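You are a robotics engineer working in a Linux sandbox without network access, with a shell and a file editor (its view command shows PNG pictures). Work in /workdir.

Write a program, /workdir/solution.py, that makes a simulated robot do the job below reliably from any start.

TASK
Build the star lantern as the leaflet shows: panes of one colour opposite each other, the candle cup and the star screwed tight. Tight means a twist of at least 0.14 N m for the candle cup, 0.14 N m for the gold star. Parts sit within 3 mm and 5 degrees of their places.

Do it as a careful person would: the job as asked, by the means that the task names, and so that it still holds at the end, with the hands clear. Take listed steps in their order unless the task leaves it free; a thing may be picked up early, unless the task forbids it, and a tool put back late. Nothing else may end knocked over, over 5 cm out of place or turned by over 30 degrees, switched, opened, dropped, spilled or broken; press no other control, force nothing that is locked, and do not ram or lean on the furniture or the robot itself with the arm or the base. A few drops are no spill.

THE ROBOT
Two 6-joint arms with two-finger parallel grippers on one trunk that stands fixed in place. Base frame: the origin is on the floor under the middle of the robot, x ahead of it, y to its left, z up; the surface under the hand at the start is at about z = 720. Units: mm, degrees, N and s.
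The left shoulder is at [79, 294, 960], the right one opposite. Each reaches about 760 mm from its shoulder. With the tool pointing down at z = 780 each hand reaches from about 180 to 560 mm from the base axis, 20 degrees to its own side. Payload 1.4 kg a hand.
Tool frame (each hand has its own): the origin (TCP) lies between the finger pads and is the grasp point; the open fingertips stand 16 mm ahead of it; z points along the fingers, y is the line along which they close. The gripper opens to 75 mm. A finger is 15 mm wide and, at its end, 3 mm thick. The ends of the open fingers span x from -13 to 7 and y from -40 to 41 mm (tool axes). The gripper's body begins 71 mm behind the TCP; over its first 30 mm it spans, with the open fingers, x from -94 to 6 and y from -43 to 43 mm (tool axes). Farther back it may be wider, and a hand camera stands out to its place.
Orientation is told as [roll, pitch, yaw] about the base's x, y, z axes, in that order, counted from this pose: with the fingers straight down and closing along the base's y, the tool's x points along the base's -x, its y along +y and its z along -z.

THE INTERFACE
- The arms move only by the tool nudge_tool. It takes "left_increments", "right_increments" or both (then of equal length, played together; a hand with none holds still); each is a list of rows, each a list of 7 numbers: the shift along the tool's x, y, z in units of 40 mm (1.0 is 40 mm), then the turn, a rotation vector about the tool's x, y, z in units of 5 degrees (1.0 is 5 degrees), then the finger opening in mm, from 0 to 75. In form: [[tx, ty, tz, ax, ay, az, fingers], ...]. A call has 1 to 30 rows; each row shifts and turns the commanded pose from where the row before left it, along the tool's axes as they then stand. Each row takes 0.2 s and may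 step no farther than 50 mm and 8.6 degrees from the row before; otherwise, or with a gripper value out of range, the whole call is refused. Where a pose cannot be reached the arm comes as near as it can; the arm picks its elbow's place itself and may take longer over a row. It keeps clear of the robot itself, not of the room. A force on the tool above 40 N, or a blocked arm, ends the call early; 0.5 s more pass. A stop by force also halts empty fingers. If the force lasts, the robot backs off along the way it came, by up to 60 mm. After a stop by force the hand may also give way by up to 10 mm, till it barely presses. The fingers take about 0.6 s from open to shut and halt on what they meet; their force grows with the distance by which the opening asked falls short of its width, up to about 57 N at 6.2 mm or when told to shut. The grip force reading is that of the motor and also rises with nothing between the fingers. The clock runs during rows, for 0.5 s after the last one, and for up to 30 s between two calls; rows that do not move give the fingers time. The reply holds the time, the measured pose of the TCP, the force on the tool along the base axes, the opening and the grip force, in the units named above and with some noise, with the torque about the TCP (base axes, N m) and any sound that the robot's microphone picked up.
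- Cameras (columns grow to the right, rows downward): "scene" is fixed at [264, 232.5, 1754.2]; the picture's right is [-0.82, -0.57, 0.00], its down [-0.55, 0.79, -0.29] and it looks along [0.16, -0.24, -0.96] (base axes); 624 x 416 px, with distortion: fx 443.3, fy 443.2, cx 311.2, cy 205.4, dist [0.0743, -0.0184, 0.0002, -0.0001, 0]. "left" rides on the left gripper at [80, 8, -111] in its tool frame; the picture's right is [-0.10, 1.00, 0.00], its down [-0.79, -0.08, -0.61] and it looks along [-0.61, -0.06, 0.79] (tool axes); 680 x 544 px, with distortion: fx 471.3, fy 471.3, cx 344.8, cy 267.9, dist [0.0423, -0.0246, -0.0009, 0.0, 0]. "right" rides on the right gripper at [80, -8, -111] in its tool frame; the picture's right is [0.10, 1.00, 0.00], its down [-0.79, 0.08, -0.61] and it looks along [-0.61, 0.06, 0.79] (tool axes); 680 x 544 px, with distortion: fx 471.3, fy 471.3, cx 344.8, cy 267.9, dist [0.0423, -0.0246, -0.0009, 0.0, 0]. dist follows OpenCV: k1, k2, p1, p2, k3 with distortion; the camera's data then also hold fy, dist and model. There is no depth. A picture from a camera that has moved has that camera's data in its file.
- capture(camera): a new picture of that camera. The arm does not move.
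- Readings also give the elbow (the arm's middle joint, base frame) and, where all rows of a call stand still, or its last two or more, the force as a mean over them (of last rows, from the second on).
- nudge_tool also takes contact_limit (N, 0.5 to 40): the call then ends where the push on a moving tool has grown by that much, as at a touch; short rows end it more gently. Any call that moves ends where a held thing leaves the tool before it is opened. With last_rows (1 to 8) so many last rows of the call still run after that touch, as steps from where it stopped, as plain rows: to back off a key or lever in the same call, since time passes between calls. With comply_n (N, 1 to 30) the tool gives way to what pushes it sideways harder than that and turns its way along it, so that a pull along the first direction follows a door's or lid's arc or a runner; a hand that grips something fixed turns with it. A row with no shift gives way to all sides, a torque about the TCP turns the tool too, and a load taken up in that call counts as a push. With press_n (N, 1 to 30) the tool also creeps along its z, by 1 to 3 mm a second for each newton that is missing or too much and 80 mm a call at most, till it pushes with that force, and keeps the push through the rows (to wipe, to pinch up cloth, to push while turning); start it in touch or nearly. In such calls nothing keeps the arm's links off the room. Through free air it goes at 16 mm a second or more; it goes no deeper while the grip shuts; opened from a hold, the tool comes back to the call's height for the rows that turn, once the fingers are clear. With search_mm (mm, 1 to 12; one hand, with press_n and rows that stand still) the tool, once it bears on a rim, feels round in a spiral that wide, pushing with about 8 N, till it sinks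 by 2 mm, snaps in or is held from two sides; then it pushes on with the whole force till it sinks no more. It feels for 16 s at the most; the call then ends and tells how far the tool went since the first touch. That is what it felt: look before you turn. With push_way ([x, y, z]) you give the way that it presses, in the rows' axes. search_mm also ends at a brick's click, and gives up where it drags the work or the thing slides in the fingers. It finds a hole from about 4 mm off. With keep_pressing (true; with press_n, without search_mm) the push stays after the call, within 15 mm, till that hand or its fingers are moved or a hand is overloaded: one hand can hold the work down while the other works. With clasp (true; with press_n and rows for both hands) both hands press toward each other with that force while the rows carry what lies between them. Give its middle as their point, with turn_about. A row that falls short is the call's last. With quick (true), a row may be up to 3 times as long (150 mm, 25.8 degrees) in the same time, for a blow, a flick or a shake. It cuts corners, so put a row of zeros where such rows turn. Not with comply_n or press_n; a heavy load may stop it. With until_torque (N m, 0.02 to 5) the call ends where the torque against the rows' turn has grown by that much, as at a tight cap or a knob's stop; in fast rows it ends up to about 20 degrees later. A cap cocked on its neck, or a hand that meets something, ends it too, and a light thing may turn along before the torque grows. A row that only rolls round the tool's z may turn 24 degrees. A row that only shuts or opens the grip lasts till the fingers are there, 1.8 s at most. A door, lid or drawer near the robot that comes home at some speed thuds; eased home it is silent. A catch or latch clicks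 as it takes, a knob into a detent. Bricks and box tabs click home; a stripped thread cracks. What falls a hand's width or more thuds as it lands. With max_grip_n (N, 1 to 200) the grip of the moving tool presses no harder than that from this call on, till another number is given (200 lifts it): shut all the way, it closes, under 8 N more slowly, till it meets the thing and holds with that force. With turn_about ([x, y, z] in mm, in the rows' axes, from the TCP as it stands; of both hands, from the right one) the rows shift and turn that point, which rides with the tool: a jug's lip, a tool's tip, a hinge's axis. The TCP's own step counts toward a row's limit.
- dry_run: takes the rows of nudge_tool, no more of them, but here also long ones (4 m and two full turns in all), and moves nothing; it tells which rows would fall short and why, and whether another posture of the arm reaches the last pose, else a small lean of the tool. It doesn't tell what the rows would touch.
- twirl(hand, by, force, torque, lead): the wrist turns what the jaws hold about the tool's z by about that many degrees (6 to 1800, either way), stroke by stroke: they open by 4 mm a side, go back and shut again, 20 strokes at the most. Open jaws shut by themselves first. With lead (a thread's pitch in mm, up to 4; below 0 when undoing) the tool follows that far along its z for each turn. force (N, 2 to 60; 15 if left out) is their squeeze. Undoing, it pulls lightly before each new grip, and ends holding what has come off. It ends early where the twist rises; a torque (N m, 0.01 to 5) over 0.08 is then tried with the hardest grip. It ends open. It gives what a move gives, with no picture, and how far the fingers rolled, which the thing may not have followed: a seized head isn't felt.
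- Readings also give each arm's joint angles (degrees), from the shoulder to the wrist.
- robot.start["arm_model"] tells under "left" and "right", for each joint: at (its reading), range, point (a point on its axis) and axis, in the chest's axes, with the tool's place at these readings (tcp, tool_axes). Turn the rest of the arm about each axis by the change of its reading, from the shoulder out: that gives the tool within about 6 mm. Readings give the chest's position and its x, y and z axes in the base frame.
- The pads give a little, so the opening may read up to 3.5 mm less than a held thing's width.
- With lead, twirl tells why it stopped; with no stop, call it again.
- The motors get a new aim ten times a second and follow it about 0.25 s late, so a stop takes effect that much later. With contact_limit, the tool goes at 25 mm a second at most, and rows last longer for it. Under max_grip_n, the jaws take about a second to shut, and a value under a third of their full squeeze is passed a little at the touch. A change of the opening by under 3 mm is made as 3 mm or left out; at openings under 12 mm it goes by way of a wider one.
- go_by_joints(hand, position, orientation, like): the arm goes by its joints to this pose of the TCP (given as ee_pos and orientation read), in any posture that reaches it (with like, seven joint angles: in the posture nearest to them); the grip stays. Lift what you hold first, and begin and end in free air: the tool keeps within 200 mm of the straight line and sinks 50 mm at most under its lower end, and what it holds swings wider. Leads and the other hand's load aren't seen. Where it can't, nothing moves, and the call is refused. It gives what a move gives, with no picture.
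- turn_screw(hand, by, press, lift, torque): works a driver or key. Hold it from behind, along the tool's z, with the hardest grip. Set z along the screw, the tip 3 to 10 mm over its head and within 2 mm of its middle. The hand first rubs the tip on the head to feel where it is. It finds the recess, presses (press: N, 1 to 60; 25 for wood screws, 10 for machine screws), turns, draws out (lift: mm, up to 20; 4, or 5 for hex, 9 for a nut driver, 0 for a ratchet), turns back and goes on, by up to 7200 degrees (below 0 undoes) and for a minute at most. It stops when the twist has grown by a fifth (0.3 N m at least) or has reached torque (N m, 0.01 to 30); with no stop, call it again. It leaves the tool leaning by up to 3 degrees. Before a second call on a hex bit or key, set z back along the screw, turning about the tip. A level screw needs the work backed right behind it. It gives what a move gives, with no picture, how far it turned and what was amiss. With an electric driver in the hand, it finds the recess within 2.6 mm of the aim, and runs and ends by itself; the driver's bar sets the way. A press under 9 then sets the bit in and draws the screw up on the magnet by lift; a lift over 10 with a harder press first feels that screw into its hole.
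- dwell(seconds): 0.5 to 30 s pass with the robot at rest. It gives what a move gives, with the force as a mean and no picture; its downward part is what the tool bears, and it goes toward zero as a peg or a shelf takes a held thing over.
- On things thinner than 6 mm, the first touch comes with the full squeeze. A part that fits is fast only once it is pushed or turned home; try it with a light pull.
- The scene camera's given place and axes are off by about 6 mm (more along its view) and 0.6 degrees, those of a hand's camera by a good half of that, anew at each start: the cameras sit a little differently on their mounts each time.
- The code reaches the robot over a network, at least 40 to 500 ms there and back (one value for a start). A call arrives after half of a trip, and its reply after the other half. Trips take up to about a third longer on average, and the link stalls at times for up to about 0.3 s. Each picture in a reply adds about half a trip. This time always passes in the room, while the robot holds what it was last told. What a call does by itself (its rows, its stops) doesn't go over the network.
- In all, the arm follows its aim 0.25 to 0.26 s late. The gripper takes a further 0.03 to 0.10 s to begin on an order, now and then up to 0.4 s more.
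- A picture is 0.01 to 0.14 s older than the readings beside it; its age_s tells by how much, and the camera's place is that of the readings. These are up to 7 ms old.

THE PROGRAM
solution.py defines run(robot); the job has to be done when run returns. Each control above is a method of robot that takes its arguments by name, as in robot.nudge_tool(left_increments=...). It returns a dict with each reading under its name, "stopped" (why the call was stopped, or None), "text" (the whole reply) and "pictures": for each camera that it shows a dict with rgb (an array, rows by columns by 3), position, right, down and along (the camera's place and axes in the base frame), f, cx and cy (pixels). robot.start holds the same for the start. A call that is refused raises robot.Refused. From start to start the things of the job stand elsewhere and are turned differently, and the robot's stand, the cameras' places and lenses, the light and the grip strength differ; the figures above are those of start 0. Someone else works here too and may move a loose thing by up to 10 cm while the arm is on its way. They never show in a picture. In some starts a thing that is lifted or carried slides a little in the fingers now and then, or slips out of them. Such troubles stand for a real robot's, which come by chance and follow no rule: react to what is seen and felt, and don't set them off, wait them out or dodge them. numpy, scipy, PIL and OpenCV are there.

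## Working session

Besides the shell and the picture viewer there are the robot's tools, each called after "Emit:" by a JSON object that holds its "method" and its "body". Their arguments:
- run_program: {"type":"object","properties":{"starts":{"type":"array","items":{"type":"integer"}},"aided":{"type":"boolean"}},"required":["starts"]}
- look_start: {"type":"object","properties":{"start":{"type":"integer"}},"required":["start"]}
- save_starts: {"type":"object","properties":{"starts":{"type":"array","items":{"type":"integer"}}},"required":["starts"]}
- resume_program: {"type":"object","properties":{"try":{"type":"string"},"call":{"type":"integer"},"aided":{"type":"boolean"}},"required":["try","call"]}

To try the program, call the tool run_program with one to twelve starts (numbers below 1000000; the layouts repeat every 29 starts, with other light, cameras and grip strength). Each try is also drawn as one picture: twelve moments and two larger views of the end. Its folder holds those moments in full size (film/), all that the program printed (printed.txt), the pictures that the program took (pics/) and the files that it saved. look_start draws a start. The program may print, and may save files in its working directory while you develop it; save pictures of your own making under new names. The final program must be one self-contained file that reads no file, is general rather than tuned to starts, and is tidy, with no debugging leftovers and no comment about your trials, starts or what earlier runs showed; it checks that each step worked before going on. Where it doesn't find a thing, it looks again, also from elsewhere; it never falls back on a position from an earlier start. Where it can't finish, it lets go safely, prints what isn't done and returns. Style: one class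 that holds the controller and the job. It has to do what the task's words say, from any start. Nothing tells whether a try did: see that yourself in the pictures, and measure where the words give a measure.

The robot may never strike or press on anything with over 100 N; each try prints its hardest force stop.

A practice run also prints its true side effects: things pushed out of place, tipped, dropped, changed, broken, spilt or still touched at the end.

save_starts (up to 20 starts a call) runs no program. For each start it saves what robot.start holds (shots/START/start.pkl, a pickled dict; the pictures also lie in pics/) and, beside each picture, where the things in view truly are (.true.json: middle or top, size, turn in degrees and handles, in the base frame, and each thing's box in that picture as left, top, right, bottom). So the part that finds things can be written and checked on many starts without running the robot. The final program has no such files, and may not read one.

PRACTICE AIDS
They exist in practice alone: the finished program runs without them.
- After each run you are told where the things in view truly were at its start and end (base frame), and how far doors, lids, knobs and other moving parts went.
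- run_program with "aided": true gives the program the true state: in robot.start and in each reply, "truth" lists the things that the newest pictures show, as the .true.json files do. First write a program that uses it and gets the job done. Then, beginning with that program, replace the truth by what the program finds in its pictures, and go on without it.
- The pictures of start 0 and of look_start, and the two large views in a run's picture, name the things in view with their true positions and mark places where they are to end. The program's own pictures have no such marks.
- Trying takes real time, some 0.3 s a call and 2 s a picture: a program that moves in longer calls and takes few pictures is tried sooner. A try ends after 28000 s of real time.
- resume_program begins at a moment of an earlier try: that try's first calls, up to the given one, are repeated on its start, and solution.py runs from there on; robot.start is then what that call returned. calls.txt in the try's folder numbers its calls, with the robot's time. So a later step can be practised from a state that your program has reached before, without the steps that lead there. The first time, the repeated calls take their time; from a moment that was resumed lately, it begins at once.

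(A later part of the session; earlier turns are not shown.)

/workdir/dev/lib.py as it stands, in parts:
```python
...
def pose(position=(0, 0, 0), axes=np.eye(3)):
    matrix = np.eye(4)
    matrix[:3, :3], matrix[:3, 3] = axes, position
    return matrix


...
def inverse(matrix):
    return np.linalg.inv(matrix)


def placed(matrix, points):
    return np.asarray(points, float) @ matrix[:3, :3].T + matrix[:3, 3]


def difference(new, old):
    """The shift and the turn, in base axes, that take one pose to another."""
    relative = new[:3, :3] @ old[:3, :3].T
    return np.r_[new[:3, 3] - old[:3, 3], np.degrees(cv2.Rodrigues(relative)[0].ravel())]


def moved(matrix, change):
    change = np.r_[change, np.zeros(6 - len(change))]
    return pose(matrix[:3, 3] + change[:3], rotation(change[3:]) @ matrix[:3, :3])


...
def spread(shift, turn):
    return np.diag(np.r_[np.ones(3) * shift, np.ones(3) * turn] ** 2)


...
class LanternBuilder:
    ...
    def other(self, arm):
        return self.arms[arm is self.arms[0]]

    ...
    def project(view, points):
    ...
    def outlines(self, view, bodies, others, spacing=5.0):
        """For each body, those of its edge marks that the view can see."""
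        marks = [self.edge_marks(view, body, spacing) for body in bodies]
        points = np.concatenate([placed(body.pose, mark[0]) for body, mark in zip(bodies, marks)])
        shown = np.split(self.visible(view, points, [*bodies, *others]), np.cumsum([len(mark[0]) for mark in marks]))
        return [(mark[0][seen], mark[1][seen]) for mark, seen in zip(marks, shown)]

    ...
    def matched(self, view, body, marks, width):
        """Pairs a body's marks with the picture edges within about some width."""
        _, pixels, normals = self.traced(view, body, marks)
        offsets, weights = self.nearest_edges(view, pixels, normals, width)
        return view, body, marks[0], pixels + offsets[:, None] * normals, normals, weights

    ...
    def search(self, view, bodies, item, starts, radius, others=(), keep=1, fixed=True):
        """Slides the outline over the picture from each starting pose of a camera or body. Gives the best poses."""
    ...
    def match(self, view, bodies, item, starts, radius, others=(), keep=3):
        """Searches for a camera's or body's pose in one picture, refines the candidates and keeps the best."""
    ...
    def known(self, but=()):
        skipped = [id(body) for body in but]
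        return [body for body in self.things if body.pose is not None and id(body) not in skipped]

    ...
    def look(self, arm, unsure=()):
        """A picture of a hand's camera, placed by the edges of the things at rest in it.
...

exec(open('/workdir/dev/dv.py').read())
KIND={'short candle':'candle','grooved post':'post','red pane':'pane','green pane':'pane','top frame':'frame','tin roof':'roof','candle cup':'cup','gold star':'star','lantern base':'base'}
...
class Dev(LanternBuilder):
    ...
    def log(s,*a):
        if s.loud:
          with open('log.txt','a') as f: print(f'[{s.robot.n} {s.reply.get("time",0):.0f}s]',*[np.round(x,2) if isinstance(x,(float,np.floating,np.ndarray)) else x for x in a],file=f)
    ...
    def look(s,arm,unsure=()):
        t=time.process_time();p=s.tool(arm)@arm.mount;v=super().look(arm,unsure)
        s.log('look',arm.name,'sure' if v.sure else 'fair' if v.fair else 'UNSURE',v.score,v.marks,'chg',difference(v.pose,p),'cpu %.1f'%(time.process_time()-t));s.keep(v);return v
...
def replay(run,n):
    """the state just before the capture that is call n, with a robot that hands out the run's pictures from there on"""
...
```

View /workdir/tmp/m.png

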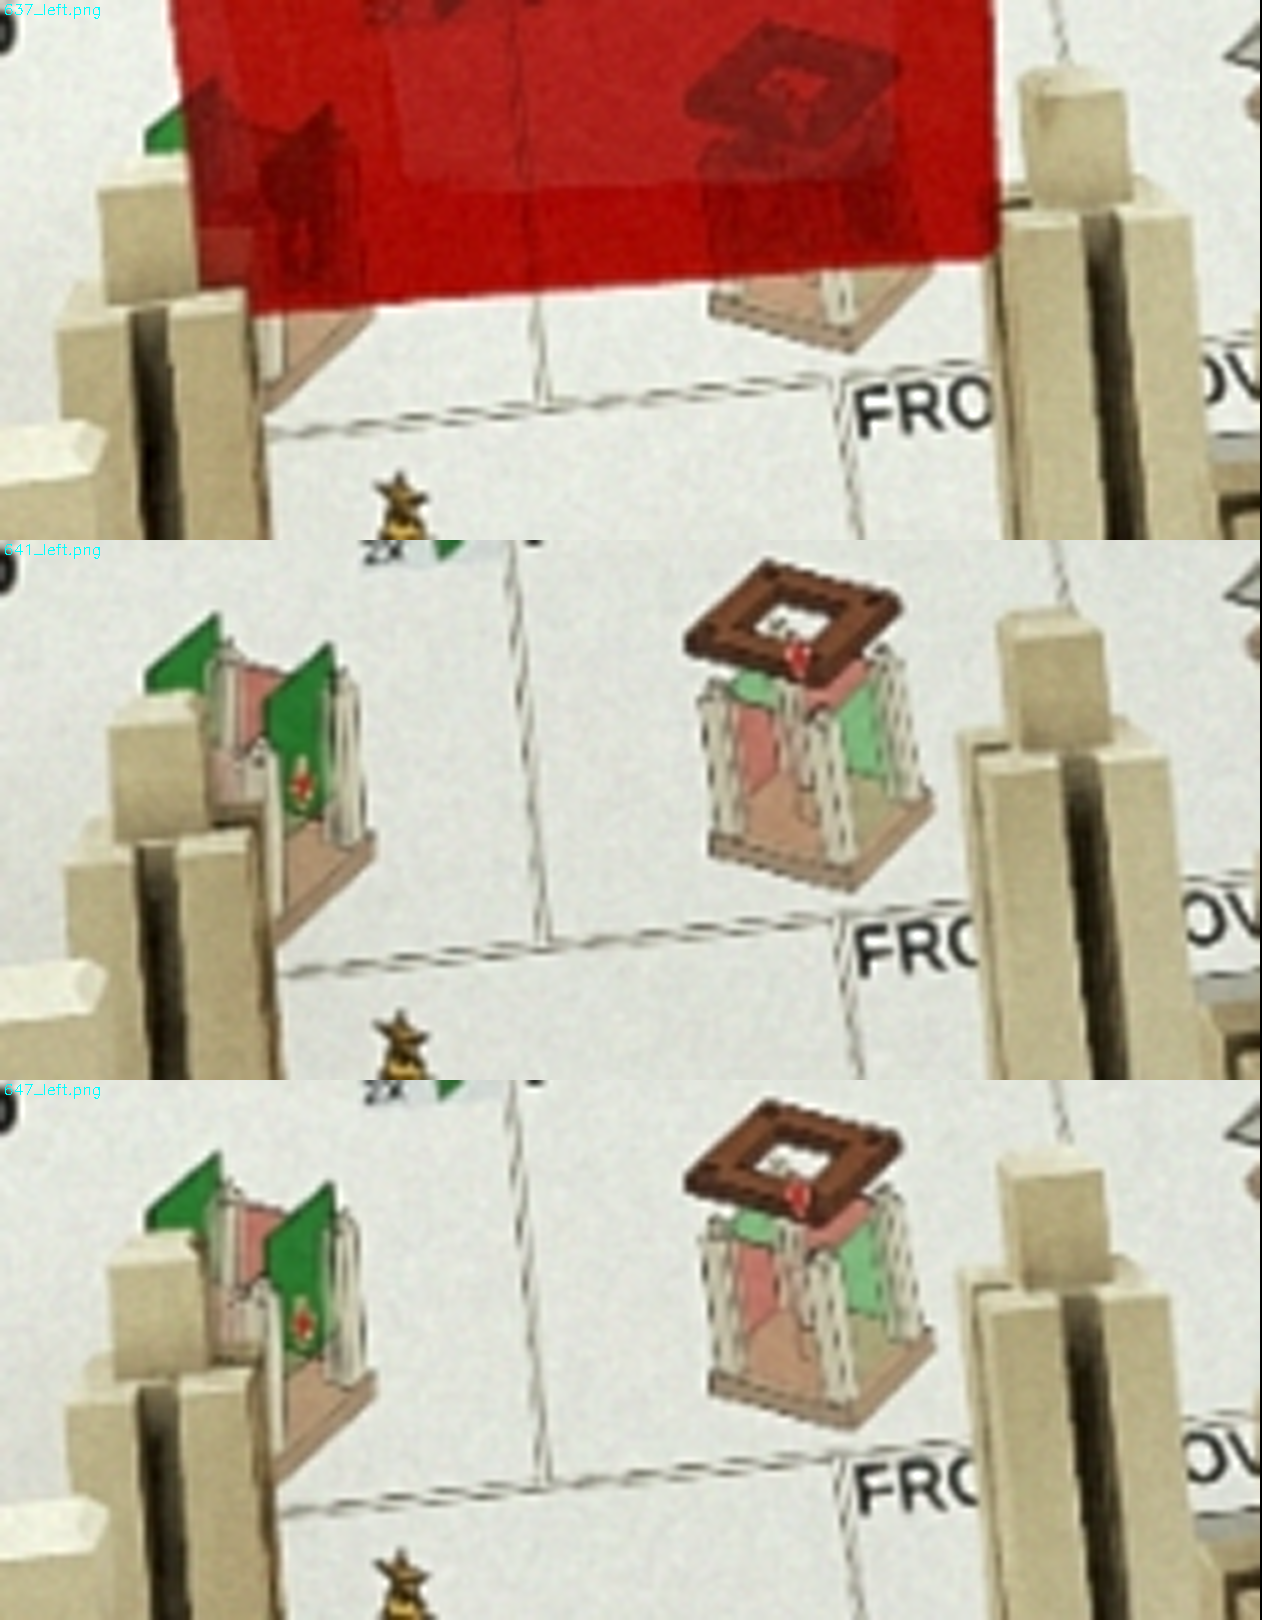

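```bash
cd /workdir; cat src/c_vision.py
```

```text
    # ---------------------------------------------------------------- fitting models to pictures

    @staticmethod
    def view_of(picture, name):
        left, _, right = np.linalg.svd(np.array([picture['right'], picture['down'], picture['along']]).T)
        image = np.asarray(picture['rgb'], np.float32)
        return Record(name=name, image=image, size=np.array(image.shape[1::-1]), maps=None, screens=[],
                      focal=np.array([picture['f'], picture.get('fy', picture['f'])]),
                      centre=np.array([picture['cx'], picture['cy']]),
                      dist=np.array(picture.get('dist', [0.0] * 5), float),
                      pose=pose(picture['position'], left @ right))

    @staticmethod
    def project(view, points):
        local = (points - view.pose[:3, 3]) @ view.pose[:3, :3]
        depth = np.maximum(local[..., 2], 1.0)
        x, y = local[..., 0] / depth, local[..., 1] / depth
        k1, k2, p1, p2 = view.dist[:4]
        r2 = np.minimum(x * x + y * y, 2.0)
        gain = 1 + r2 * (k1 + r2 * k2)
        return np.stack([x * gain + 2 * p1 * x * y + p2 * (r2 + 2 * x * x),
                         y * gain + 2 * p2 * x * y + p1 * (r2 + 2 * y * y)], -1) * view.focal + view.centre

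    @staticmethod
    def at_height(view, pixels, height):
        """Where the rays through some pixels meet a level plane."""
        lens = np.c_[np.r_[np.diag(view.focal), [[0, 0]]], np.r_[view.centre, 1]]
        flat = cv2.undistortPoints(np.array(pixels, float).reshape(-1, 1, 2), lens, view.dist).reshape(-1, 2)
        rays = np.c_[flat, np.ones(len(flat))] @ view.pose[:3, :3].T
        return view.pose[:3, 3] + rays * (height - view.pose[2, 3]) / np.minimum(rays[:, 2:], -1e-3)

    def visible(self, view, points, bodies):
        """Which points lie in the picture with no body in front of them."""
        eye, along = view.pose[:3, 3], view.pose[:3, 2]
        pixels = self.project(view, points)
        shown = ((points - eye) @ along > 20) & (pixels > 4).all(1) & (pixels < view.size - 5).all(1)
        planes, boxes = solids_of([*view.screens, *bodies])
        corners, depths = self.project(view, boxes), (boxes - eye) @ along
        margin = np.where(depths.min(1) < 10, 1e6, 8 * view.focal[0] / depths.min(1).clip(10))[:, None]
        low, high = corners.min(1) - margin, corners.max(1) + margin
        u, v = pixels[:, :1], pixels[:, 1:]
        point, solid = np.nonzero((u > low[:, 0]) & (u < high[:, 0]) & (v > low[:, 1]) & (v < high[:, 1])
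                                  & shown[:, None] & (depths.max(1) > 0))
        room = (planes[..., 3] - 0.4 - planes[..., :3] @ eye)[solid]
        rate = np.einsum('nkd,nd->nk', planes[solid, :, :3], points[point] - eye) + 1e-9
        reach = room / rate
        hidden = np.where(rate < 0, reach, 0).max(1, initial=0) < np.where(rate > 0, reach, 1).min(1, initial=1)
        shown[point[hidden]] = False
        return shown

    @staticmethod
    def edge_marks(view, body, spacing):
        """Points along a body's edges, with the edges' directions, in the body's frame."""
        eye = placed(inverse(body.pose), view.pose[:3, 3])
        edges = [body.shape.edges]
        for radius, foot, top in body.shape.rods:
            sides = np.arctan2(eye[1], eye[0]) + np.array([-1, 1]) * np.arccos(radius / max(np.hypot(*eye[:2]), radius))
            edges.append([[(radius * np.cos(a), radius * np.sin(a), z) for z in (foot, top)] for a in sides])
        edges = np.concatenate(edges)
        along, sight = edges[:, 1] - edges[:, 0], edges.mean(1) - eye
        across = along - unit(sight) * (along * unit(sight)).sum(1, keepdims=True)
        length = np.linalg.norm(across, axis=1) / np.linalg.norm(sight, axis=1) * view.focal[0]
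        counts = np.clip(np.round(length / spacing), 1, 60).astype(int)
        index = np.repeat(np.arange(len(edges)), counts)
        share = (np.arange(len(index)) - np.repeat(np.cumsum(counts) - counts, counts) + 0.7) / (counts[index] + 0.4)
        return edges[index, 0] + share[:, None] * along[index], unit(along)[index]

    def outlines(self, view, bodies, others, spacing=5.0):
        """For each body, those of its edge marks that the view can see."""
        marks = [self.edge_marks(view, body, spacing) for body in bodies]
        points = np.concatenate([placed(body.pose, mark[0]) for body, mark in zip(bodies, marks)])
        shown = np.split(self.visible(view, points, [*bodies, *others]), np.cumsum([len(mark[0]) for mark in marks]))
        return [(mark[0][seen], mark[1][seen]) for mark, seen in zip(marks, shown)]

    def traced(self, view, body, marks):
        """World points, pixels and picture normals of a body's outline at its present pose."""
        points = placed(body.pose, marks[0])
        pixels = self.project(view, points)
        tangents = unit(self.project(view, placed(body.pose, marks[0] + marks[1])) - pixels)
        return points, pixels, tangents[:, ::-1] * [-1, 1]

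    @staticmethod
    def nearest_edges(view, pixels, normals, width):
        """How far along each normal the likeliest picture edge lies, and how distinct it is."""
        steps = np.arange(-int(5 * width) - 5, int(5 * width) + 6) / 2
        tangents = normals[:, ::-1] * [-1, 1]
        profile = 0
        for side in (-1.5, 0, 1.5):
            grid = (pixels + side * tangents)[:, None] + steps[:, None] * normals[:, None]
            profile = profile + cv2.remap(view.image, grid.astype(np.float32), None, cv2.INTER_LINEAR,
                                          borderMode=cv2.BORDER_REPLICATE) / 3
        slope = np.linalg.norm(profile[:, 4:] - profile[:, :-4], axis=2)
        before, here, after = slope[:, :-2], slope[:, 1:-1], slope[:, 2:]
        contrast = here / (np.linalg.norm(profile[:, 3:-3], axis=2) + 60) * ((here > before) & (here >= after))
        best = (np.minimum(contrast, 0.2) * np.exp(-0.5 * (steps[3:-3] / width) ** 2)).argmax(1)
        pick = np.arange(len(best)), best
        fraction = (before - after)[pick] / np.minimum((before - 2 * here + after)[pick], -1e-6)
        return steps[3:-3][best] + 0.25 * np.clip(fraction, -1, 1), np.clip((contrast[pick] - 0.015) / 0.06, 0, 1)

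    def solve(self, matches, free, width, rounds=2):
        """Moves the free cameras and bodies so that matched points land on their picture edges."""
        slots = {id(item): slice(6 * n, 6 * n + 6) for n, item in enumerate(free)}
        for _ in range(rounds):
            normal, pull = np.zeros((6 * len(free),) * 2), np.zeros(6 * len(free))
            for item in free:
                slot, firmness = slots[id(item)], np.linalg.inv(item.spread)
                normal[slot, slot], pull[slot] = firmness, firmness @ difference(item.guess, item.pose)
            for view, body, own, goals, normals, weights in matches:
                points = placed(body.pose, own)
                misses = ((goals - self.project(view, points)) * normals).sum(1)
                local = (points - view.pose[:3, 3]) @ view.pose[:3, :3]
                slope = np.c_[normals, -(normals * local[:, :2]).sum(1) / local[:, 2]] * view.focal[0] / local[:, 2:]
                slope = slope @ view.pose[:3, :3].T
                jacobian = np.zeros((len(own), len(pull)))
                for item, sign in ((view, -1), (body, 1), (getattr(body, 'carrier', None), 1)):
                    if id(item) in slots:
                        lever = np.radians(np.cross(points - item.pose[:3, 3], slope))
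                        jacobian[:, slots[id(item)]] = sign * np.c_[slope, lever]
                weights = weights / (1 + (2 * misses / width) ** 2) / max(width, 1)
                normal += jacobian.T @ (jacobian * weights[:, None])
                pull += jacobian.T @ (misses * weights)
            doubt = np.linalg.inv(normal)
            for item in free:
                slot, before = slots[id(item)], item.pose
                item.pose, item.doubt = moved(item.pose, (doubt @ pull)[slot]), doubt[slot, slot]
                for rider in getattr(item, 'riders', ()):
                    rider.pose, rider.guess = item.pose @ inverse(before) @ np.array([rider.pose, rider.guess])

    def matched(self, view, body, marks, width):
        """Pairs a body's marks with the picture edges within about some width."""
        _, pixels, normals = self.traced(view, body, marks)
        offsets, weights = self.nearest_edges(view, pixels, normals, width)
        return view, body, marks[0], pixels + offsets[:, None] * normals, normals, weights

    def fit(self, views, bodies, free, others=(), widths=(3, 2, 1.4, 1, 0.8)):
        """Refines poses by their edges. Each view and body is told how many marks it has and what share fits."""
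        pairs = [(view, body) for view in views for body in bodies]
        for number, width in enumerate(widths):
            if number in (0, 2):
                marks = [mark for view in views for mark in self.outlines(view, bodies, others)]
            matches = [self.matched(view, body, mark, width) for (view, body), mark in zip(pairs, marks) if len(mark[0])]
            self.solve(matches, free, width)
        for item in [*views, *bodies]:
            item.marks = item.hits = 0
        for view, body, own, goals, normals, weights in matches:
            misses = ((goals - self.project(view, placed(body.pose, own))) * normals).sum(1)
            for item in (view, body):
                item.marks += len(own)
                item.hits += (weights * np.exp(-(misses / 0.9) ** 2)).sum()
        for item in [*views, *bodies]:
            item.score = item.hits / (item.marks + 5)

    @staticmethod
    def edge_maps(view):
        """For eight directions, how near each pixel is to an edge of that direction."""
        if view.maps is None:
            view.scale = 1 if view.name == 'scene' else 2
            image = cv2.GaussianBlur(view.image, (0, 0), 0.5 * view.scale + 0.1)
            light = np.linalg.norm(image, axis=2) + 60
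            across, down = cv2.Sobel(image, -1, 1, 0) / 8, cv2.Sobel(image, -1, 0, 1) / 8
            xx, yy, xy = [(a * b).sum(2) / light ** 2 for a, b in ((across, across), (down, down), (across, down))]
            size = np.sqrt(xx + yy)
            ridge = size > 0.7 * cv2.dilate(size, np.ones((3, 3), np.uint8))
            strength = np.clip((size - 0.006) / 0.025, 0, 1) * ridge
            angle = np.arctan2(2 * xy, xx - yy) * 4 / np.pi
            maps = []
            for direction in range(8):
                layer = strength * np.clip(2.4 - 2 * np.abs((angle - direction + 4) % 8 - 4), 0, 1)
                layer = cv2.dilate(layer, np.ones((2 * view.scale - 1,) * 2, np.uint8))[::view.scale, ::view.scale]
                layer = cv2.GaussianBlur(layer, (0, 0), 0.7)
                maps.append(layer - 0.5 * cv2.blur(layer, (13, 13)))
            view.maps = np.array(maps, np.float32)
        return view.maps

    def search(self, view, bodies, item, starts, radius, others=(), keep=1, fixed=True):
        """Slides the outline over the picture from each starting pose of a camera or body. Gives the best poses."""
        maps = self.edge_maps(view)
        span = int(np.ceil(radius / view.scale))
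        windows = sliding_window_view(np.pad(maps, ((0, 0), (span, span), (span, span))), (2 * span + 1,) * 2, (1, 2))
        penalty = 1 - 0.2 * (np.hypot(*np.mgrid[-span:span + 1, -span:span + 1]) / span) ** 2
        origin, guess, found, marks = item.pose, item.guess, [], None
        for start in starts:
            item.pose = start
            if marks is None or item is not view:
                marks = self.outlines(view, bodies, others, 3.0 * view.scale)
                stride = 1 + sum(len(mark[0]) for mark in marks) // 400
                marks = [(points[::stride], along[::stride]) for points, along in marks]
            traces = [self.traced(view, body, mark) for body, mark in zip(bodies, marks)]
            pixels, normals = (np.concatenate([trace[n] for trace in traces]) for n in (1, 2))
            if len(pixels) < 8:
                continue
            cells = np.clip(np.round(pixels / view.scale).astype(int), 0, np.array(maps.shape[:0:-1]) - 1)
            directions = np.round(np.arctan2(normals[:, 1], normals[:, 0]) * 8 / np.pi).astype(int) % 8
            total = sum(windows[d, y, x] for d, (x, y) in zip(directions, cells)) * penalty / (len(cells) + 10)
            for _ in range(keep):
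                _, best, _, cell = cv2.minMaxLoc(total)
                found.append((best, start, marks, traces, (np.array(cell) - span) * view.scale))
                cv2.circle(total, cell, 2, -1.0, -1)
        poses = []
        for _, start, marks, traces, shift in sorted(found, key=lambda entry: -entry[0])[:keep]:
            item.pose = start
            item.guess = guess if fixed else start
            self.solve([(view, body, mark[0], trace[1] + shift, np.tile(axis, (len(mark[0]), 1)), np.ones(len(mark[0])))
                        for body, mark, trace in zip(bodies, marks, traces) for axis in np.eye(2)], [item], 8 + radius / 4)
            poses.append(item.pose)
        item.pose = origin
        return poses

    def match(self, view, bodies, item, starts, radius, others=(), keep=3):
        """Searches for a camera's or body's pose in one picture, refines the candidates and keeps the best."""
        best = (0.0, 0, item.pose, item.spread)
        for candidate in self.search(view, bodies, item, starts, radius, others, keep):
            item.pose = candidate
            self.fit([view], bodies, [item], others, (7, 4.5, 3, 2, 1.3, 0.8))
            if item.score > best[0]:
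                best = item.score, item.marks, item.pose, item.doubt
        item.score, item.marks, item.pose, item.doubt = best
        return item.score
```

```bash
cd /workdir; cat > dev/yw.py <<'E'
import re,sys,glob,numpy as np
num=lambda s:np.array([float(x) for x in re.findall(r'-?\d+\.?\d*(?:e-?\d+)?',s)])
for run in sorted(glob.glob('/workdir/runs/033_*')):
    step=None;last=None;rows=[]
    for l in open(run+'/log.txt'):
        if ' STEP ' in l: step=l.split('STEP')[1].split()[0]
        m=re.search(r'measure pane ([\d.]+) (\d+).*vague ([\d.]+) true \[(.*?)\] t(\d+) y(-?[\d.]+)',l)
        if m: last=m
        m=re.search(r'obs \[(.*?)\] base \[(.*?)\]',l)
        if m and last and step in '8 9 10 11'.split(): o,b=num(m[1]),num(m[2]);e=(float(last[6])-o[5]-b[2]+45)%90-45;cur=(e,float(last[3]),num(last[4]))
        m=re.search(r'\[(\d+) .*off +IN (\w+) \[(.*?)\]',l)
        if m and step in '8 9 10 11'.split(): rows.append(f's{step}:{m[1]}{m[2][0]} e{cur[0]:.1f} v{cur[1]:.1f}')
    print(run[-2:],' | '.join(rows))
E
python dev/yw.py
```

```text
58 s8:405T e0.6 v1.9 | s9:467T e0.6 v2.8 | s10:568T e-6.5 v4.6 | s10:623F e-6.2 v5.8 | s10:636F e-7.1 v7.8 | s10:649F e-6.4 v8.3 | s10:691T e-6.7 v10.1 | s10:747F e-4.2 v1.6 | s10:763F e-4.1 v1.4 | s10:781F e-4.6 v1.3 | s10:825F e-4.3 v1.1 | s10:842F e-4.5 v1.5 | s10:859F e-4.5 v1.6 | s10:914F e-4.5 v1.4 | s10:933F e-4.3 v1.4 | s10:948F e-4.5 v1.6 | s10:1017T e-6.4 v4.7 | s10:1093T e0.6 v1.1 | s10:1150T e-0.4 v2.0
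59 s8:399F e-2.7 v1.6 | s8:410F e-2.6 v1.9 | s8:426F e-2.7 v1.8 | s8:461F e-2.4 v1.4 | s8:497F e-2.7 v1.7 | s8:507F e-2.1 v1.6 | s8:543F e-3.0 v1.6 | s8:548F e-2.9 v1.8 | s8:582T e-2.6 v2.1
60 s8:414T e-1.1 v0.7 | s8:515F e-0.5 v1.1 | s8:528F e-0.6 v1.5 | s8:542F e-0.2 v1.4 | s8:605F e-0.6 v1.0 | s8:617F e-0.2 v1.2 | s8:622F e-0.2 v1.4 | s8:679F e0.0 v1.1 | s8:690T e0.2 v1.2 | s9:770T e-0.5 v1.9 | s10:1050F e-1.9 v3.1 | s10:1065T e-2.3 v8.0 | s10:1229F e-3.8 v4.7 | s10:1238T e-3.9 v5.3 | s10:1313F e-6.4 v1.3 | s10:1329F e-7.0 v1.1 | s10:1343F e-6.0 v1.2
61 s8:404F e-1.9 v1.2 | s8:414F e-0.9 v1.7 | s8:431T e-1.6 v1.8 | s9:529T e-0.5 v5.9 | s10:604T e-0.3 v2.0 | s11:700T e-0.4 v2.6
62 s8:464F e0.6 v0.9 | s8:490T e-0.1 v1.2 | s9:548T e0.1 v1.5 | s10:620T e-0.2 v2.6 | s11:690T e-0.1 v1.8
67 s8:390F e0.0 v0.6 | s8:543F e-0.3 v0.7 | s8:584F e-0.6 v0.6 | s8:610T e-1.0 v0.7 | s9:708F e0.2 v0.7 | s9:723F e-0.4 v0.9 | s9:735T e0.4 v0.8 | s10:821T e0.3 v2.0 | s11:905T e0.7 v1.1
68 s8:492T e-0.3 v1.4 | s9:558T e-0.4 v2.9 | s10:632T e0.1 v3.7 | s11:701T e-0.1 v4.0
83 s8:422T e0.1 v1.5 | s9:510T e0.8 v2.7 | s10:579T e-0.3 v3.9 | s11:652T e-0.3 v3.1
84 s8:848T e0.4 v1.2
86 s8:681F e0.2 v0.7 | s8:720F e-0.1 v0.8 | s8:773F e-3.2 v0.9 | s8:818T e-2.6 v1.0 | s8:961T e0.5 v0.8
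```

```bash
cd /workdir; grep -vE "CHECKP" runs/033_start58/log.txt | awk -F'[][ ]' '$2>=495 && $2<=568' | sed -E 's/ +/ /g; s/\[ /[/g; s/ \]/]/g; s/ [0-9]+s\]/]/; s/ cpu.*//' | cut -c1-170
```

```text
[497] grasp 0.75 94 chg [-0.15 -0.07 0.29 -0.09 -0.61 -0.03] w 1.9
[497] TOOK pane 1.9 57.2
[501] look right UNSURE 0.0 0 chg [0. 0. 0. 0. 0. 0.]
[501] measure pane 0.86 93 chg [0.65 -0.06 -0.03 -0.06 -0.41 0.07] vague 39.59 true [0.9 -0.4 -0.9] t0 y0.0
[504] look left sure 0.7 658 chg [0.36 -1.22 1.45 -0.11 -0.19 -0.21]
[505] look right UNSURE 0.0 0 chg [0. 0. 0. 0. 0. 0.]
[505] measure pane 0.79 249 chg [1.12 -0.9 -0.62 -0.22 0.58 -0.01] vague 3.31 true [-0.9 0.2 -0.9] t0 y0.0
[505] line 19 [0.37 0.64 27.36 -0.06 0.32 -0.26]
[510] trim True 3 [-0.34 0.47 2.98 0.15 -0.28 0.12] -> [-0.48 -0.11 -0.61 -0.3 -0.03 0.27]
[511] look left sure 0.73 644 chg [-0.36 -0.2 0.64 0.03 0.08 0.07]
[512] look right UNSURE 0.0 0 chg [0. 0. 0. 0. 0. 0.]
[512] measure pane 0.78 248 chg [0.36 -0.45 -0.3 -0.18 -0.33 2.63] vague 3.34 true [-0.9 0.1 0.5] t2 y0.0
[512] obs [1.38 1.33 19.06 1.42 -1.55 2.37] base [-0.15 1.41 -0.11] [-0.07 0.08 -0.32] [-0.17 0.12 -0.44]
[512] line 19 [1.49 1.01 19.06 1.43 -1.55 2.23]
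[521] trim True 7 [-0.35 -1.13 -0.63 -0.13 0.06 -0.27] -> [0.49 0.51 2.07 0.13 -0.2 -0.21]
[522] look left sure 0.73 637 chg [-0.35 0.01 0.25 0.02 0.06 0.03]
[523] look right UNSURE 0.0 0 chg [0. 0. 0. 0. 0. 0.]
[523] measure pane 0.69 245 chg [1.26 -0.66 0.52 -0.12 -0.45 1.51] vague 4.21 true [-0.6 0.3 -0.6] t2 y-2.0
[523] obs [1.19 0.46 17.17 1.08 -1.51 1.73] base [-0.21 1.49 -0.04] [-0.1 0.12 -0.16] [-0.18 0.11 -0.45]
[523] line 19 [1.27 0.34 17.18 1.08 -1.51 1.67]
[526] trim True 1 [0.51 -0.75 -0.08 0.17 -0.04 -0.23] -> [-0.05 -0.12 -0.58 0.22 0.06 -0.1]
[527] look left sure 0.73 642 chg [-0.25 0.01 0.28 0.01 0.02 0.02]
[528] look right UNSURE 0.0 0 chg [0. 0. 0. 0. 0. 0.]
[528] measure pane 0.68 245 chg [0.34 -0.93 -0.19 -0.19 0.01 0.1] vague 4.0 true [-0.4 -0.5 -0.4] t1 y-4.0
[528] obs [0.86 0.93 18.98 0.91 -1.33 0.24] base [-0.28 1.56 -0.01] [-0.05 0.14 -0.03] [-0.19 0.11 -0.52]
[528] line 19 [0.93 0.9 18.98 0.91 -1.33 0.14]
[531] look left sure 0.68 543 chg [-0.91 1.29 0.41 0.11 0.1 0.25]
[532] look right UNSURE 0.0 0 chg [0. 0. 0. 0. 0. 0.]
[532] measure pane 0.7 207 chg [-0.02 3.46 0.98 0.13 0. 0.46] vague 2.8 true [-0.3 -3.6 -1.2] t1 y-4.0
[532] obs [0.71 4.12 19.74 1. -1.29 0.6] base [-0.46 1.13 -0.2] [-0.13 -0.28 0.12] [-0.14 -0.19 -0.02]
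[532] line 19 [1.68 4.51 19.78 1. -1.29 0.93]
[542] trim False 8 [0.31 -1.43 2.4 0.08 -0.29 -0.25] -> [-0.35 -0.62 2.59 -0.01 -0.17 0.13]
[543] look left sure 0.71 536 chg [-0.15 -0.64 -0.22 -0.01 -0.04 -0.06]
[544] look right UNSURE 0.0 0 chg [0. 0. 0. 0. 0. 0.]
[544] measure pane 0.72 205 chg [0.11 3.62 0.8 0.15 0.05 0.36] vague 2.75 true [-1.5 -2.1 -1.1] t2 y-5.0
[544] obs [0.67 2.37 15.72 1.37 -1.05 -0.19] base [-0.69 0.91 -0.23] [-0.05 -0.3 0.13] [-0.1 -0.18 -0.07]
[544] line 19 [0.89 2.77 15.7 1.37 -1.05 -0.23]
[546] trim True 1 [-0.52 -1.19 2.82 -0.1 -0.21 0.22] -> [-0.63 -0.16 -0.26 0.13 -0.05 -0.02]
[547] look left sure 0.71 536 chg [-0.39 -0.91 -0.22 0.01 -0.03 -0.02]
[548] look right UNSURE 0.0 0 chg [0. 0. 0. 0. 0. 0.]
[548] measure pane 0.63 207 chg [0.49 3.87 0.87 0.38 -0.01 1.77] vague 2.97 true [-1.9 -2.3 -0.6] t1 y-5.0
[548] obs [1.55 2.07 19.14 1.42 -1.28 1.43] base [-0.88 0.62 -0.21] [-0.01 -0.32 0.12] [-0.06 -0.22 -0.03]
[548] line 19 [1.82 2.44 19.14 1.41 -1.28 1.39]
[551] trim True 1 [0.16 -0.44 -1.23 0.09 0.23 -0.17] -> [-0.07 -0.18 -1.78 0.18 0.28 -0.2]
[552] look left sure 0.69 538 chg [-0.56 -1.04 -0.17 0.01 -0.03 -0.02]
[553] look right UNSURE 0.0 0 chg [0. 0. 0. 0. 0. 0.]
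[553] measure pane 0.64 203 chg [0.51 4.03 0.63 0.34 -0. 1.76] vague 2.76 true [-0.9 -2. -1.5] t1 y-6.0
[553] obs [0.07 1.79 20.09 1.19 -1.52 0.23] base [-1.1 0.46 -0.19] [0.01 -0.34 0.16] [-0.03 -0.19 0.]
[553] line 19 [0.32 2.02 20.1 1.18 -1.51 0.21]
[554] off SWUNG1 [-0.85 1.05 8.19 0.38 -0.68 0.24] F [-2.5 -1.8 1.8] aim-q [0. 2.18 -0.15 0.07 -0.05 -0.] w 1.9
[555] look left sure 0.67 526 chg [0.15 -0.48 -0.02 -0. -0.01 -0.11]
[556] look right UNSURE 0.0 0 chg [0. 0. 0. 0. 0. 0.]
[556] measure pane 0.65 203 chg [0.97 0.6 0.39 0.01 0.16 0.55] vague 4.71 true [-1.7 -2.5 -0.8] t0 y-6.0
[556] obs [0.07 1.65 8.34 0.37 -0.52 0.8] base [-1.03 0.58 -0.05] [0.08 -0.65 0.09] [-0.12 -0.15 -0.06]
[556] line 7 [0.45 1.5 8.35 0.37 -0.51 0.51]
[565] trim False 8 [0.07 -0.95 -2.01 0.12 0.06 -0.49] -> [-0.03 -0.35 -2.13 0.21 0.1 -0.43]
[566] look left sure 0.7 528 chg [-0.15 -0.72 -0.02 0.01 0.02 -0.04]
[567] look right UNSURE 0.0 0 chg [0. 0. 0. 0. 0. 0.]
[567] measure pane 0.67 202 chg [0.91 0.64 0.19 -0.01 0.17 0.57] vague 4.61 true [-1.8 -3.1 -1.2] t0 y-6.0
[567] obs [0.58 1.01 8.73 0.29 -0.55 0.47] base [-1.12 0.66 -0.01] [0.1 -0.59 -0.07] [-0.08 -0.15 -0.09]
[567] line 7 [0.62 0.99 8.71 0.29 -0.54 0.44]
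[568] off SWUNG1 [-1.54 -1.28 -12.77 -1.16 0.9 0.41] F [-7.6 -8.5 -1.4] aim-q [0. 1.47 -0.24 0.15 0.01 0.04] w 1.9
[568] off IN True [-1.54 -1.28 -12.77 -1.16 0.9 0.41] F [-7.6 -8.5 -1.4] aim-q [0. 1.47 -0.24 0.15 0.01 0.04] w 1.9
```

```bash
cd /workdir; python dev/sv.py 033_start58 504,505,511,522,547,566 170 460 3
```

```text
(no output)
```

View /workdir/tmp/m.png

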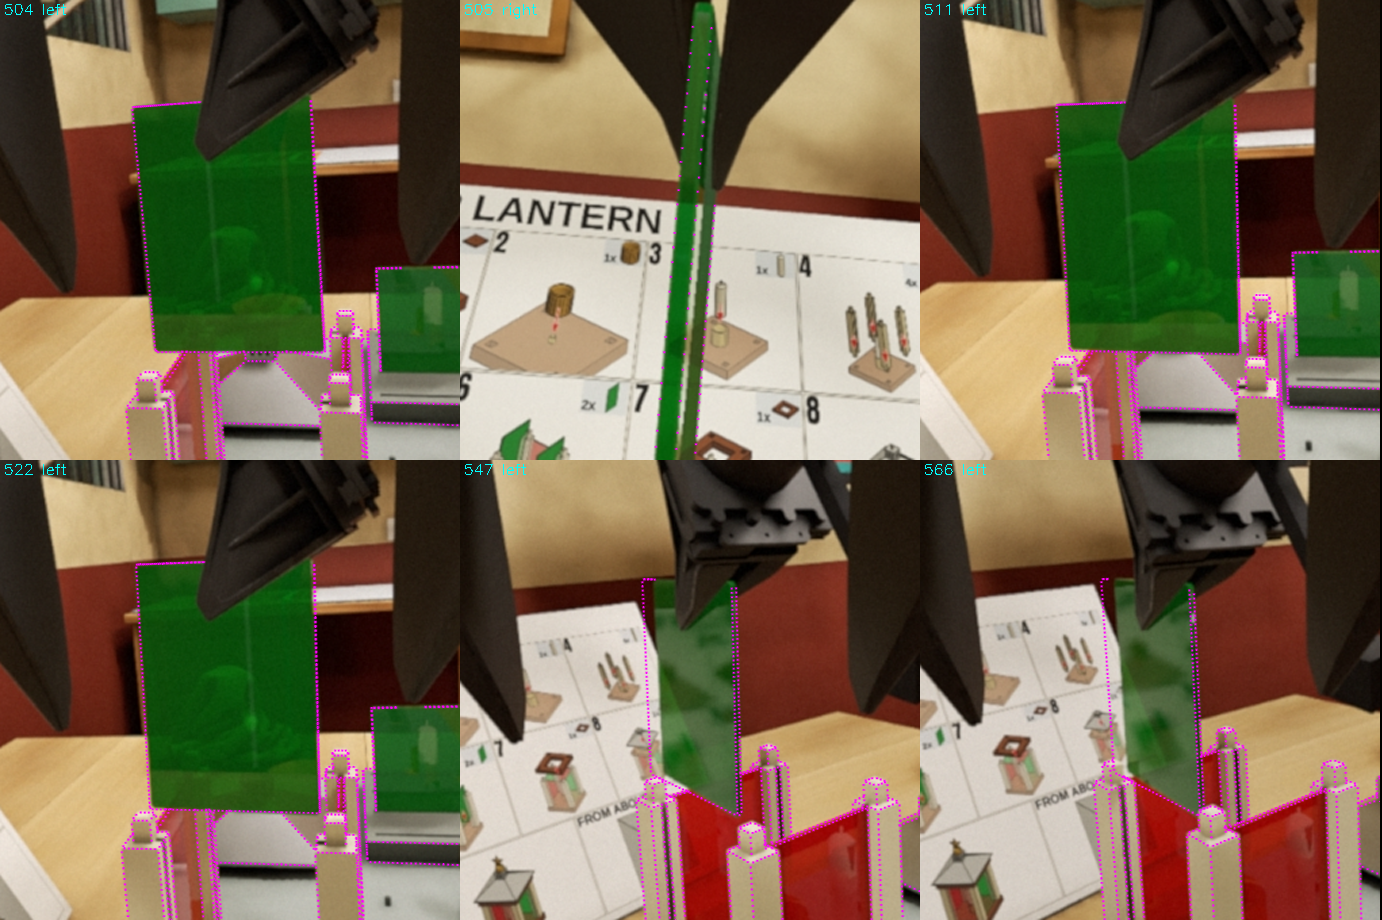

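```bash
cd /workdir; cat dev/st.py; cat > tmp/e1.py <<'E'
import sys;sys.path.insert(0,'/workdir/dev')
from lib import *
np.set_printoptions(precision=2,suppress=True,linewidth=200,sign=' ',floatmode='fixed')
run,n=sys.argv[1],int(sys.argv[2])
L=replay('/workdir/runs/'+run,n)
arm=[a for a in L.arms if a.held][0];part=arm.held
v=L.look(L.other(arm))
p0=part.pose
print('view dir in pane',placed(inverse(p0),v.pose[:3,3])-(0,0,63))
ims=[]
for yaw in map(float,sys.argv[3:]):
    part.pose=part.guess=moved(p0,[0,0,0,0,0,yaw]);part.spread=spread(4,(2,2,0.01))
    L.match(v,[part],part,[part.guess],12,L.known([part]))
    mk=L.outlines(v,[part],L.known([part]))[0]
    _,_,own,goals,normals,w=L.matched(v,part,mk,1.5)
    miss=((goals-L.project(v,placed(part.pose,own)))*normals).sum(1)
    out=np.sign(((L.project(v,placed(part.pose,own))-L.project(v,placed(part.pose,63*Z)))*normals).sum(1))
    print('yaw',yaw,'score',round(part.score,2),difference(part.pose,p0))
    key=[(int(round(o[0]))if abs(abs(o[0])-44)<.01 else 0,round(o[1],1) if abs(abs(o[1])-1.45)<.01 else 0,int(round(o[2])) if min(abs(o[2]),abs(o[2]-127))<.01 else -1) for o in own]
    for k in sorted(set(key)):
        i=[j for j,x in enumerate(key) if x==k]
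        if len(i)>3: m=(miss*out)[i];print('   ',k,len(i),'w %.2f'%w[i].mean(),'miss',np.array([np.median(c) for c in np.array_split(m,3)]))
E
python tmp/e1.py 033_start58 511 0 2.6 5; python dev/sv.py 033_start58 -511 150 1100 1
```

```text
import sys,glob,re;sys.path.insert(0,'/workdir/dev')
from lib import *
np.set_printoptions(precision=1,suppress=True,linewidth=200,floatmode='fixed')
def state(run,n):
    run=glob.glob(f'/workdir/runs/{run}*')[0];f=max(x for x in glob.glob(run+'/ck/[0-9]*.pkl') if int(x[-8:-4])<=n) if isinstance(n,int) else f'{run}/ck/{n}.pkl'
    L=restore(Record(start=None,Refused=KeyError),f);L.offline=1;L.log=lambda *a:print(*a);return L
def near(L,arm,q=None,opening=None):
    bodies=L.obstacles(arm);g=L.gaps(arm,np.array([arm.joints if q is None else q]),bodies,opening,L.load_of(arm))[0]
    names=[getattr(b,'kind','arm/env') for b in bodies for _ in b.shape.solids]+['trunk']
    return [(names[i],round(g[i],1)) for i in np.argsort(g)[:4]]
look left sure 0.73 644 chg [-0.36 -0.20  0.64  0.03  0.08  0.07] cpu 0.4
view dir in pane [-64.62 307.64  60.73]
yaw 0.0 score 0.76 [ 0.46 -0.55 -0.25 -0.68 -0.16  0.00]
    (-44, np.float64(-1.4), -1) 37 w 1.00 miss [-0.30  0.83 -0.38]
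    (-44, np.float64(1.4), -1) 37 w 1.00 miss [-0.04  1.11 -0.05]
    (0, np.float64(-1.4), 127) 10 w 1.00 miss [-0.34 -0.02  0.30]
    (0, np.float64(1.4), 0) 24 w 1.00 miss [-0.03  0.16 -0.19]
    (0, np.float64(1.4), 127) 10 w 1.00 miss [ 0.13 -0.02 -0.41]
    (44, np.float64(1.4), -1) 36 w 1.00 miss [ 0.16 -0.06  0.06]
yaw 2.6 score 0.72 [ 0.57 -1.38 -0.51 -0.71 -0.45  2.60]
    (-44, np.float64(-1.4), -1) 37 w 1.00 miss [-0.48  0.49 -1.06]
    (-44, np.float64(1.4), -1) 37 w 1.00 miss [-0.40  0.54 -0.99]
    (0, np.float64(-1.4), 127) 10 w 1.00 miss [-0.10  0.12  0.39]
    (0, np.float64(1.4), 0) 24 w 1.00 miss [-0.59  0.26  0.51]
    (0, np.float64(1.4), 127) 10 w 1.00 miss [ 0.20  0.14 -0.12]
    (44, np.float64(1.4), -1) 36 w 1.00 miss [-0.26 -0.21  0.20]
yaw 5.0 score 0.66 [ 0.53 -2.31 -0.50 -0.34 -0.43  5.00]
    (-44, np.float64(-1.4), -1) 37 w 1.00 miss [-0.46  0.55 -0.91]
    (-44, np.float64(1.4), -1) 37 w 1.00 miss [-0.56  0.39 -1.00]
    (0, np.float64(-1.4), 127) 10 w 1.00 miss [-0.09  0.14  0.42]
    (0, np.float64(1.4), 0) 24 w 1.00 miss [-0.90  1.00  1.72]
    (0, np.float64(1.4), 127) 10 w 1.00 miss [ 0.22  0.14 -0.19]
    (44, np.float64(1.4), -1) 36 w 1.00 miss [-0.38 -0.31  0.18]
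```

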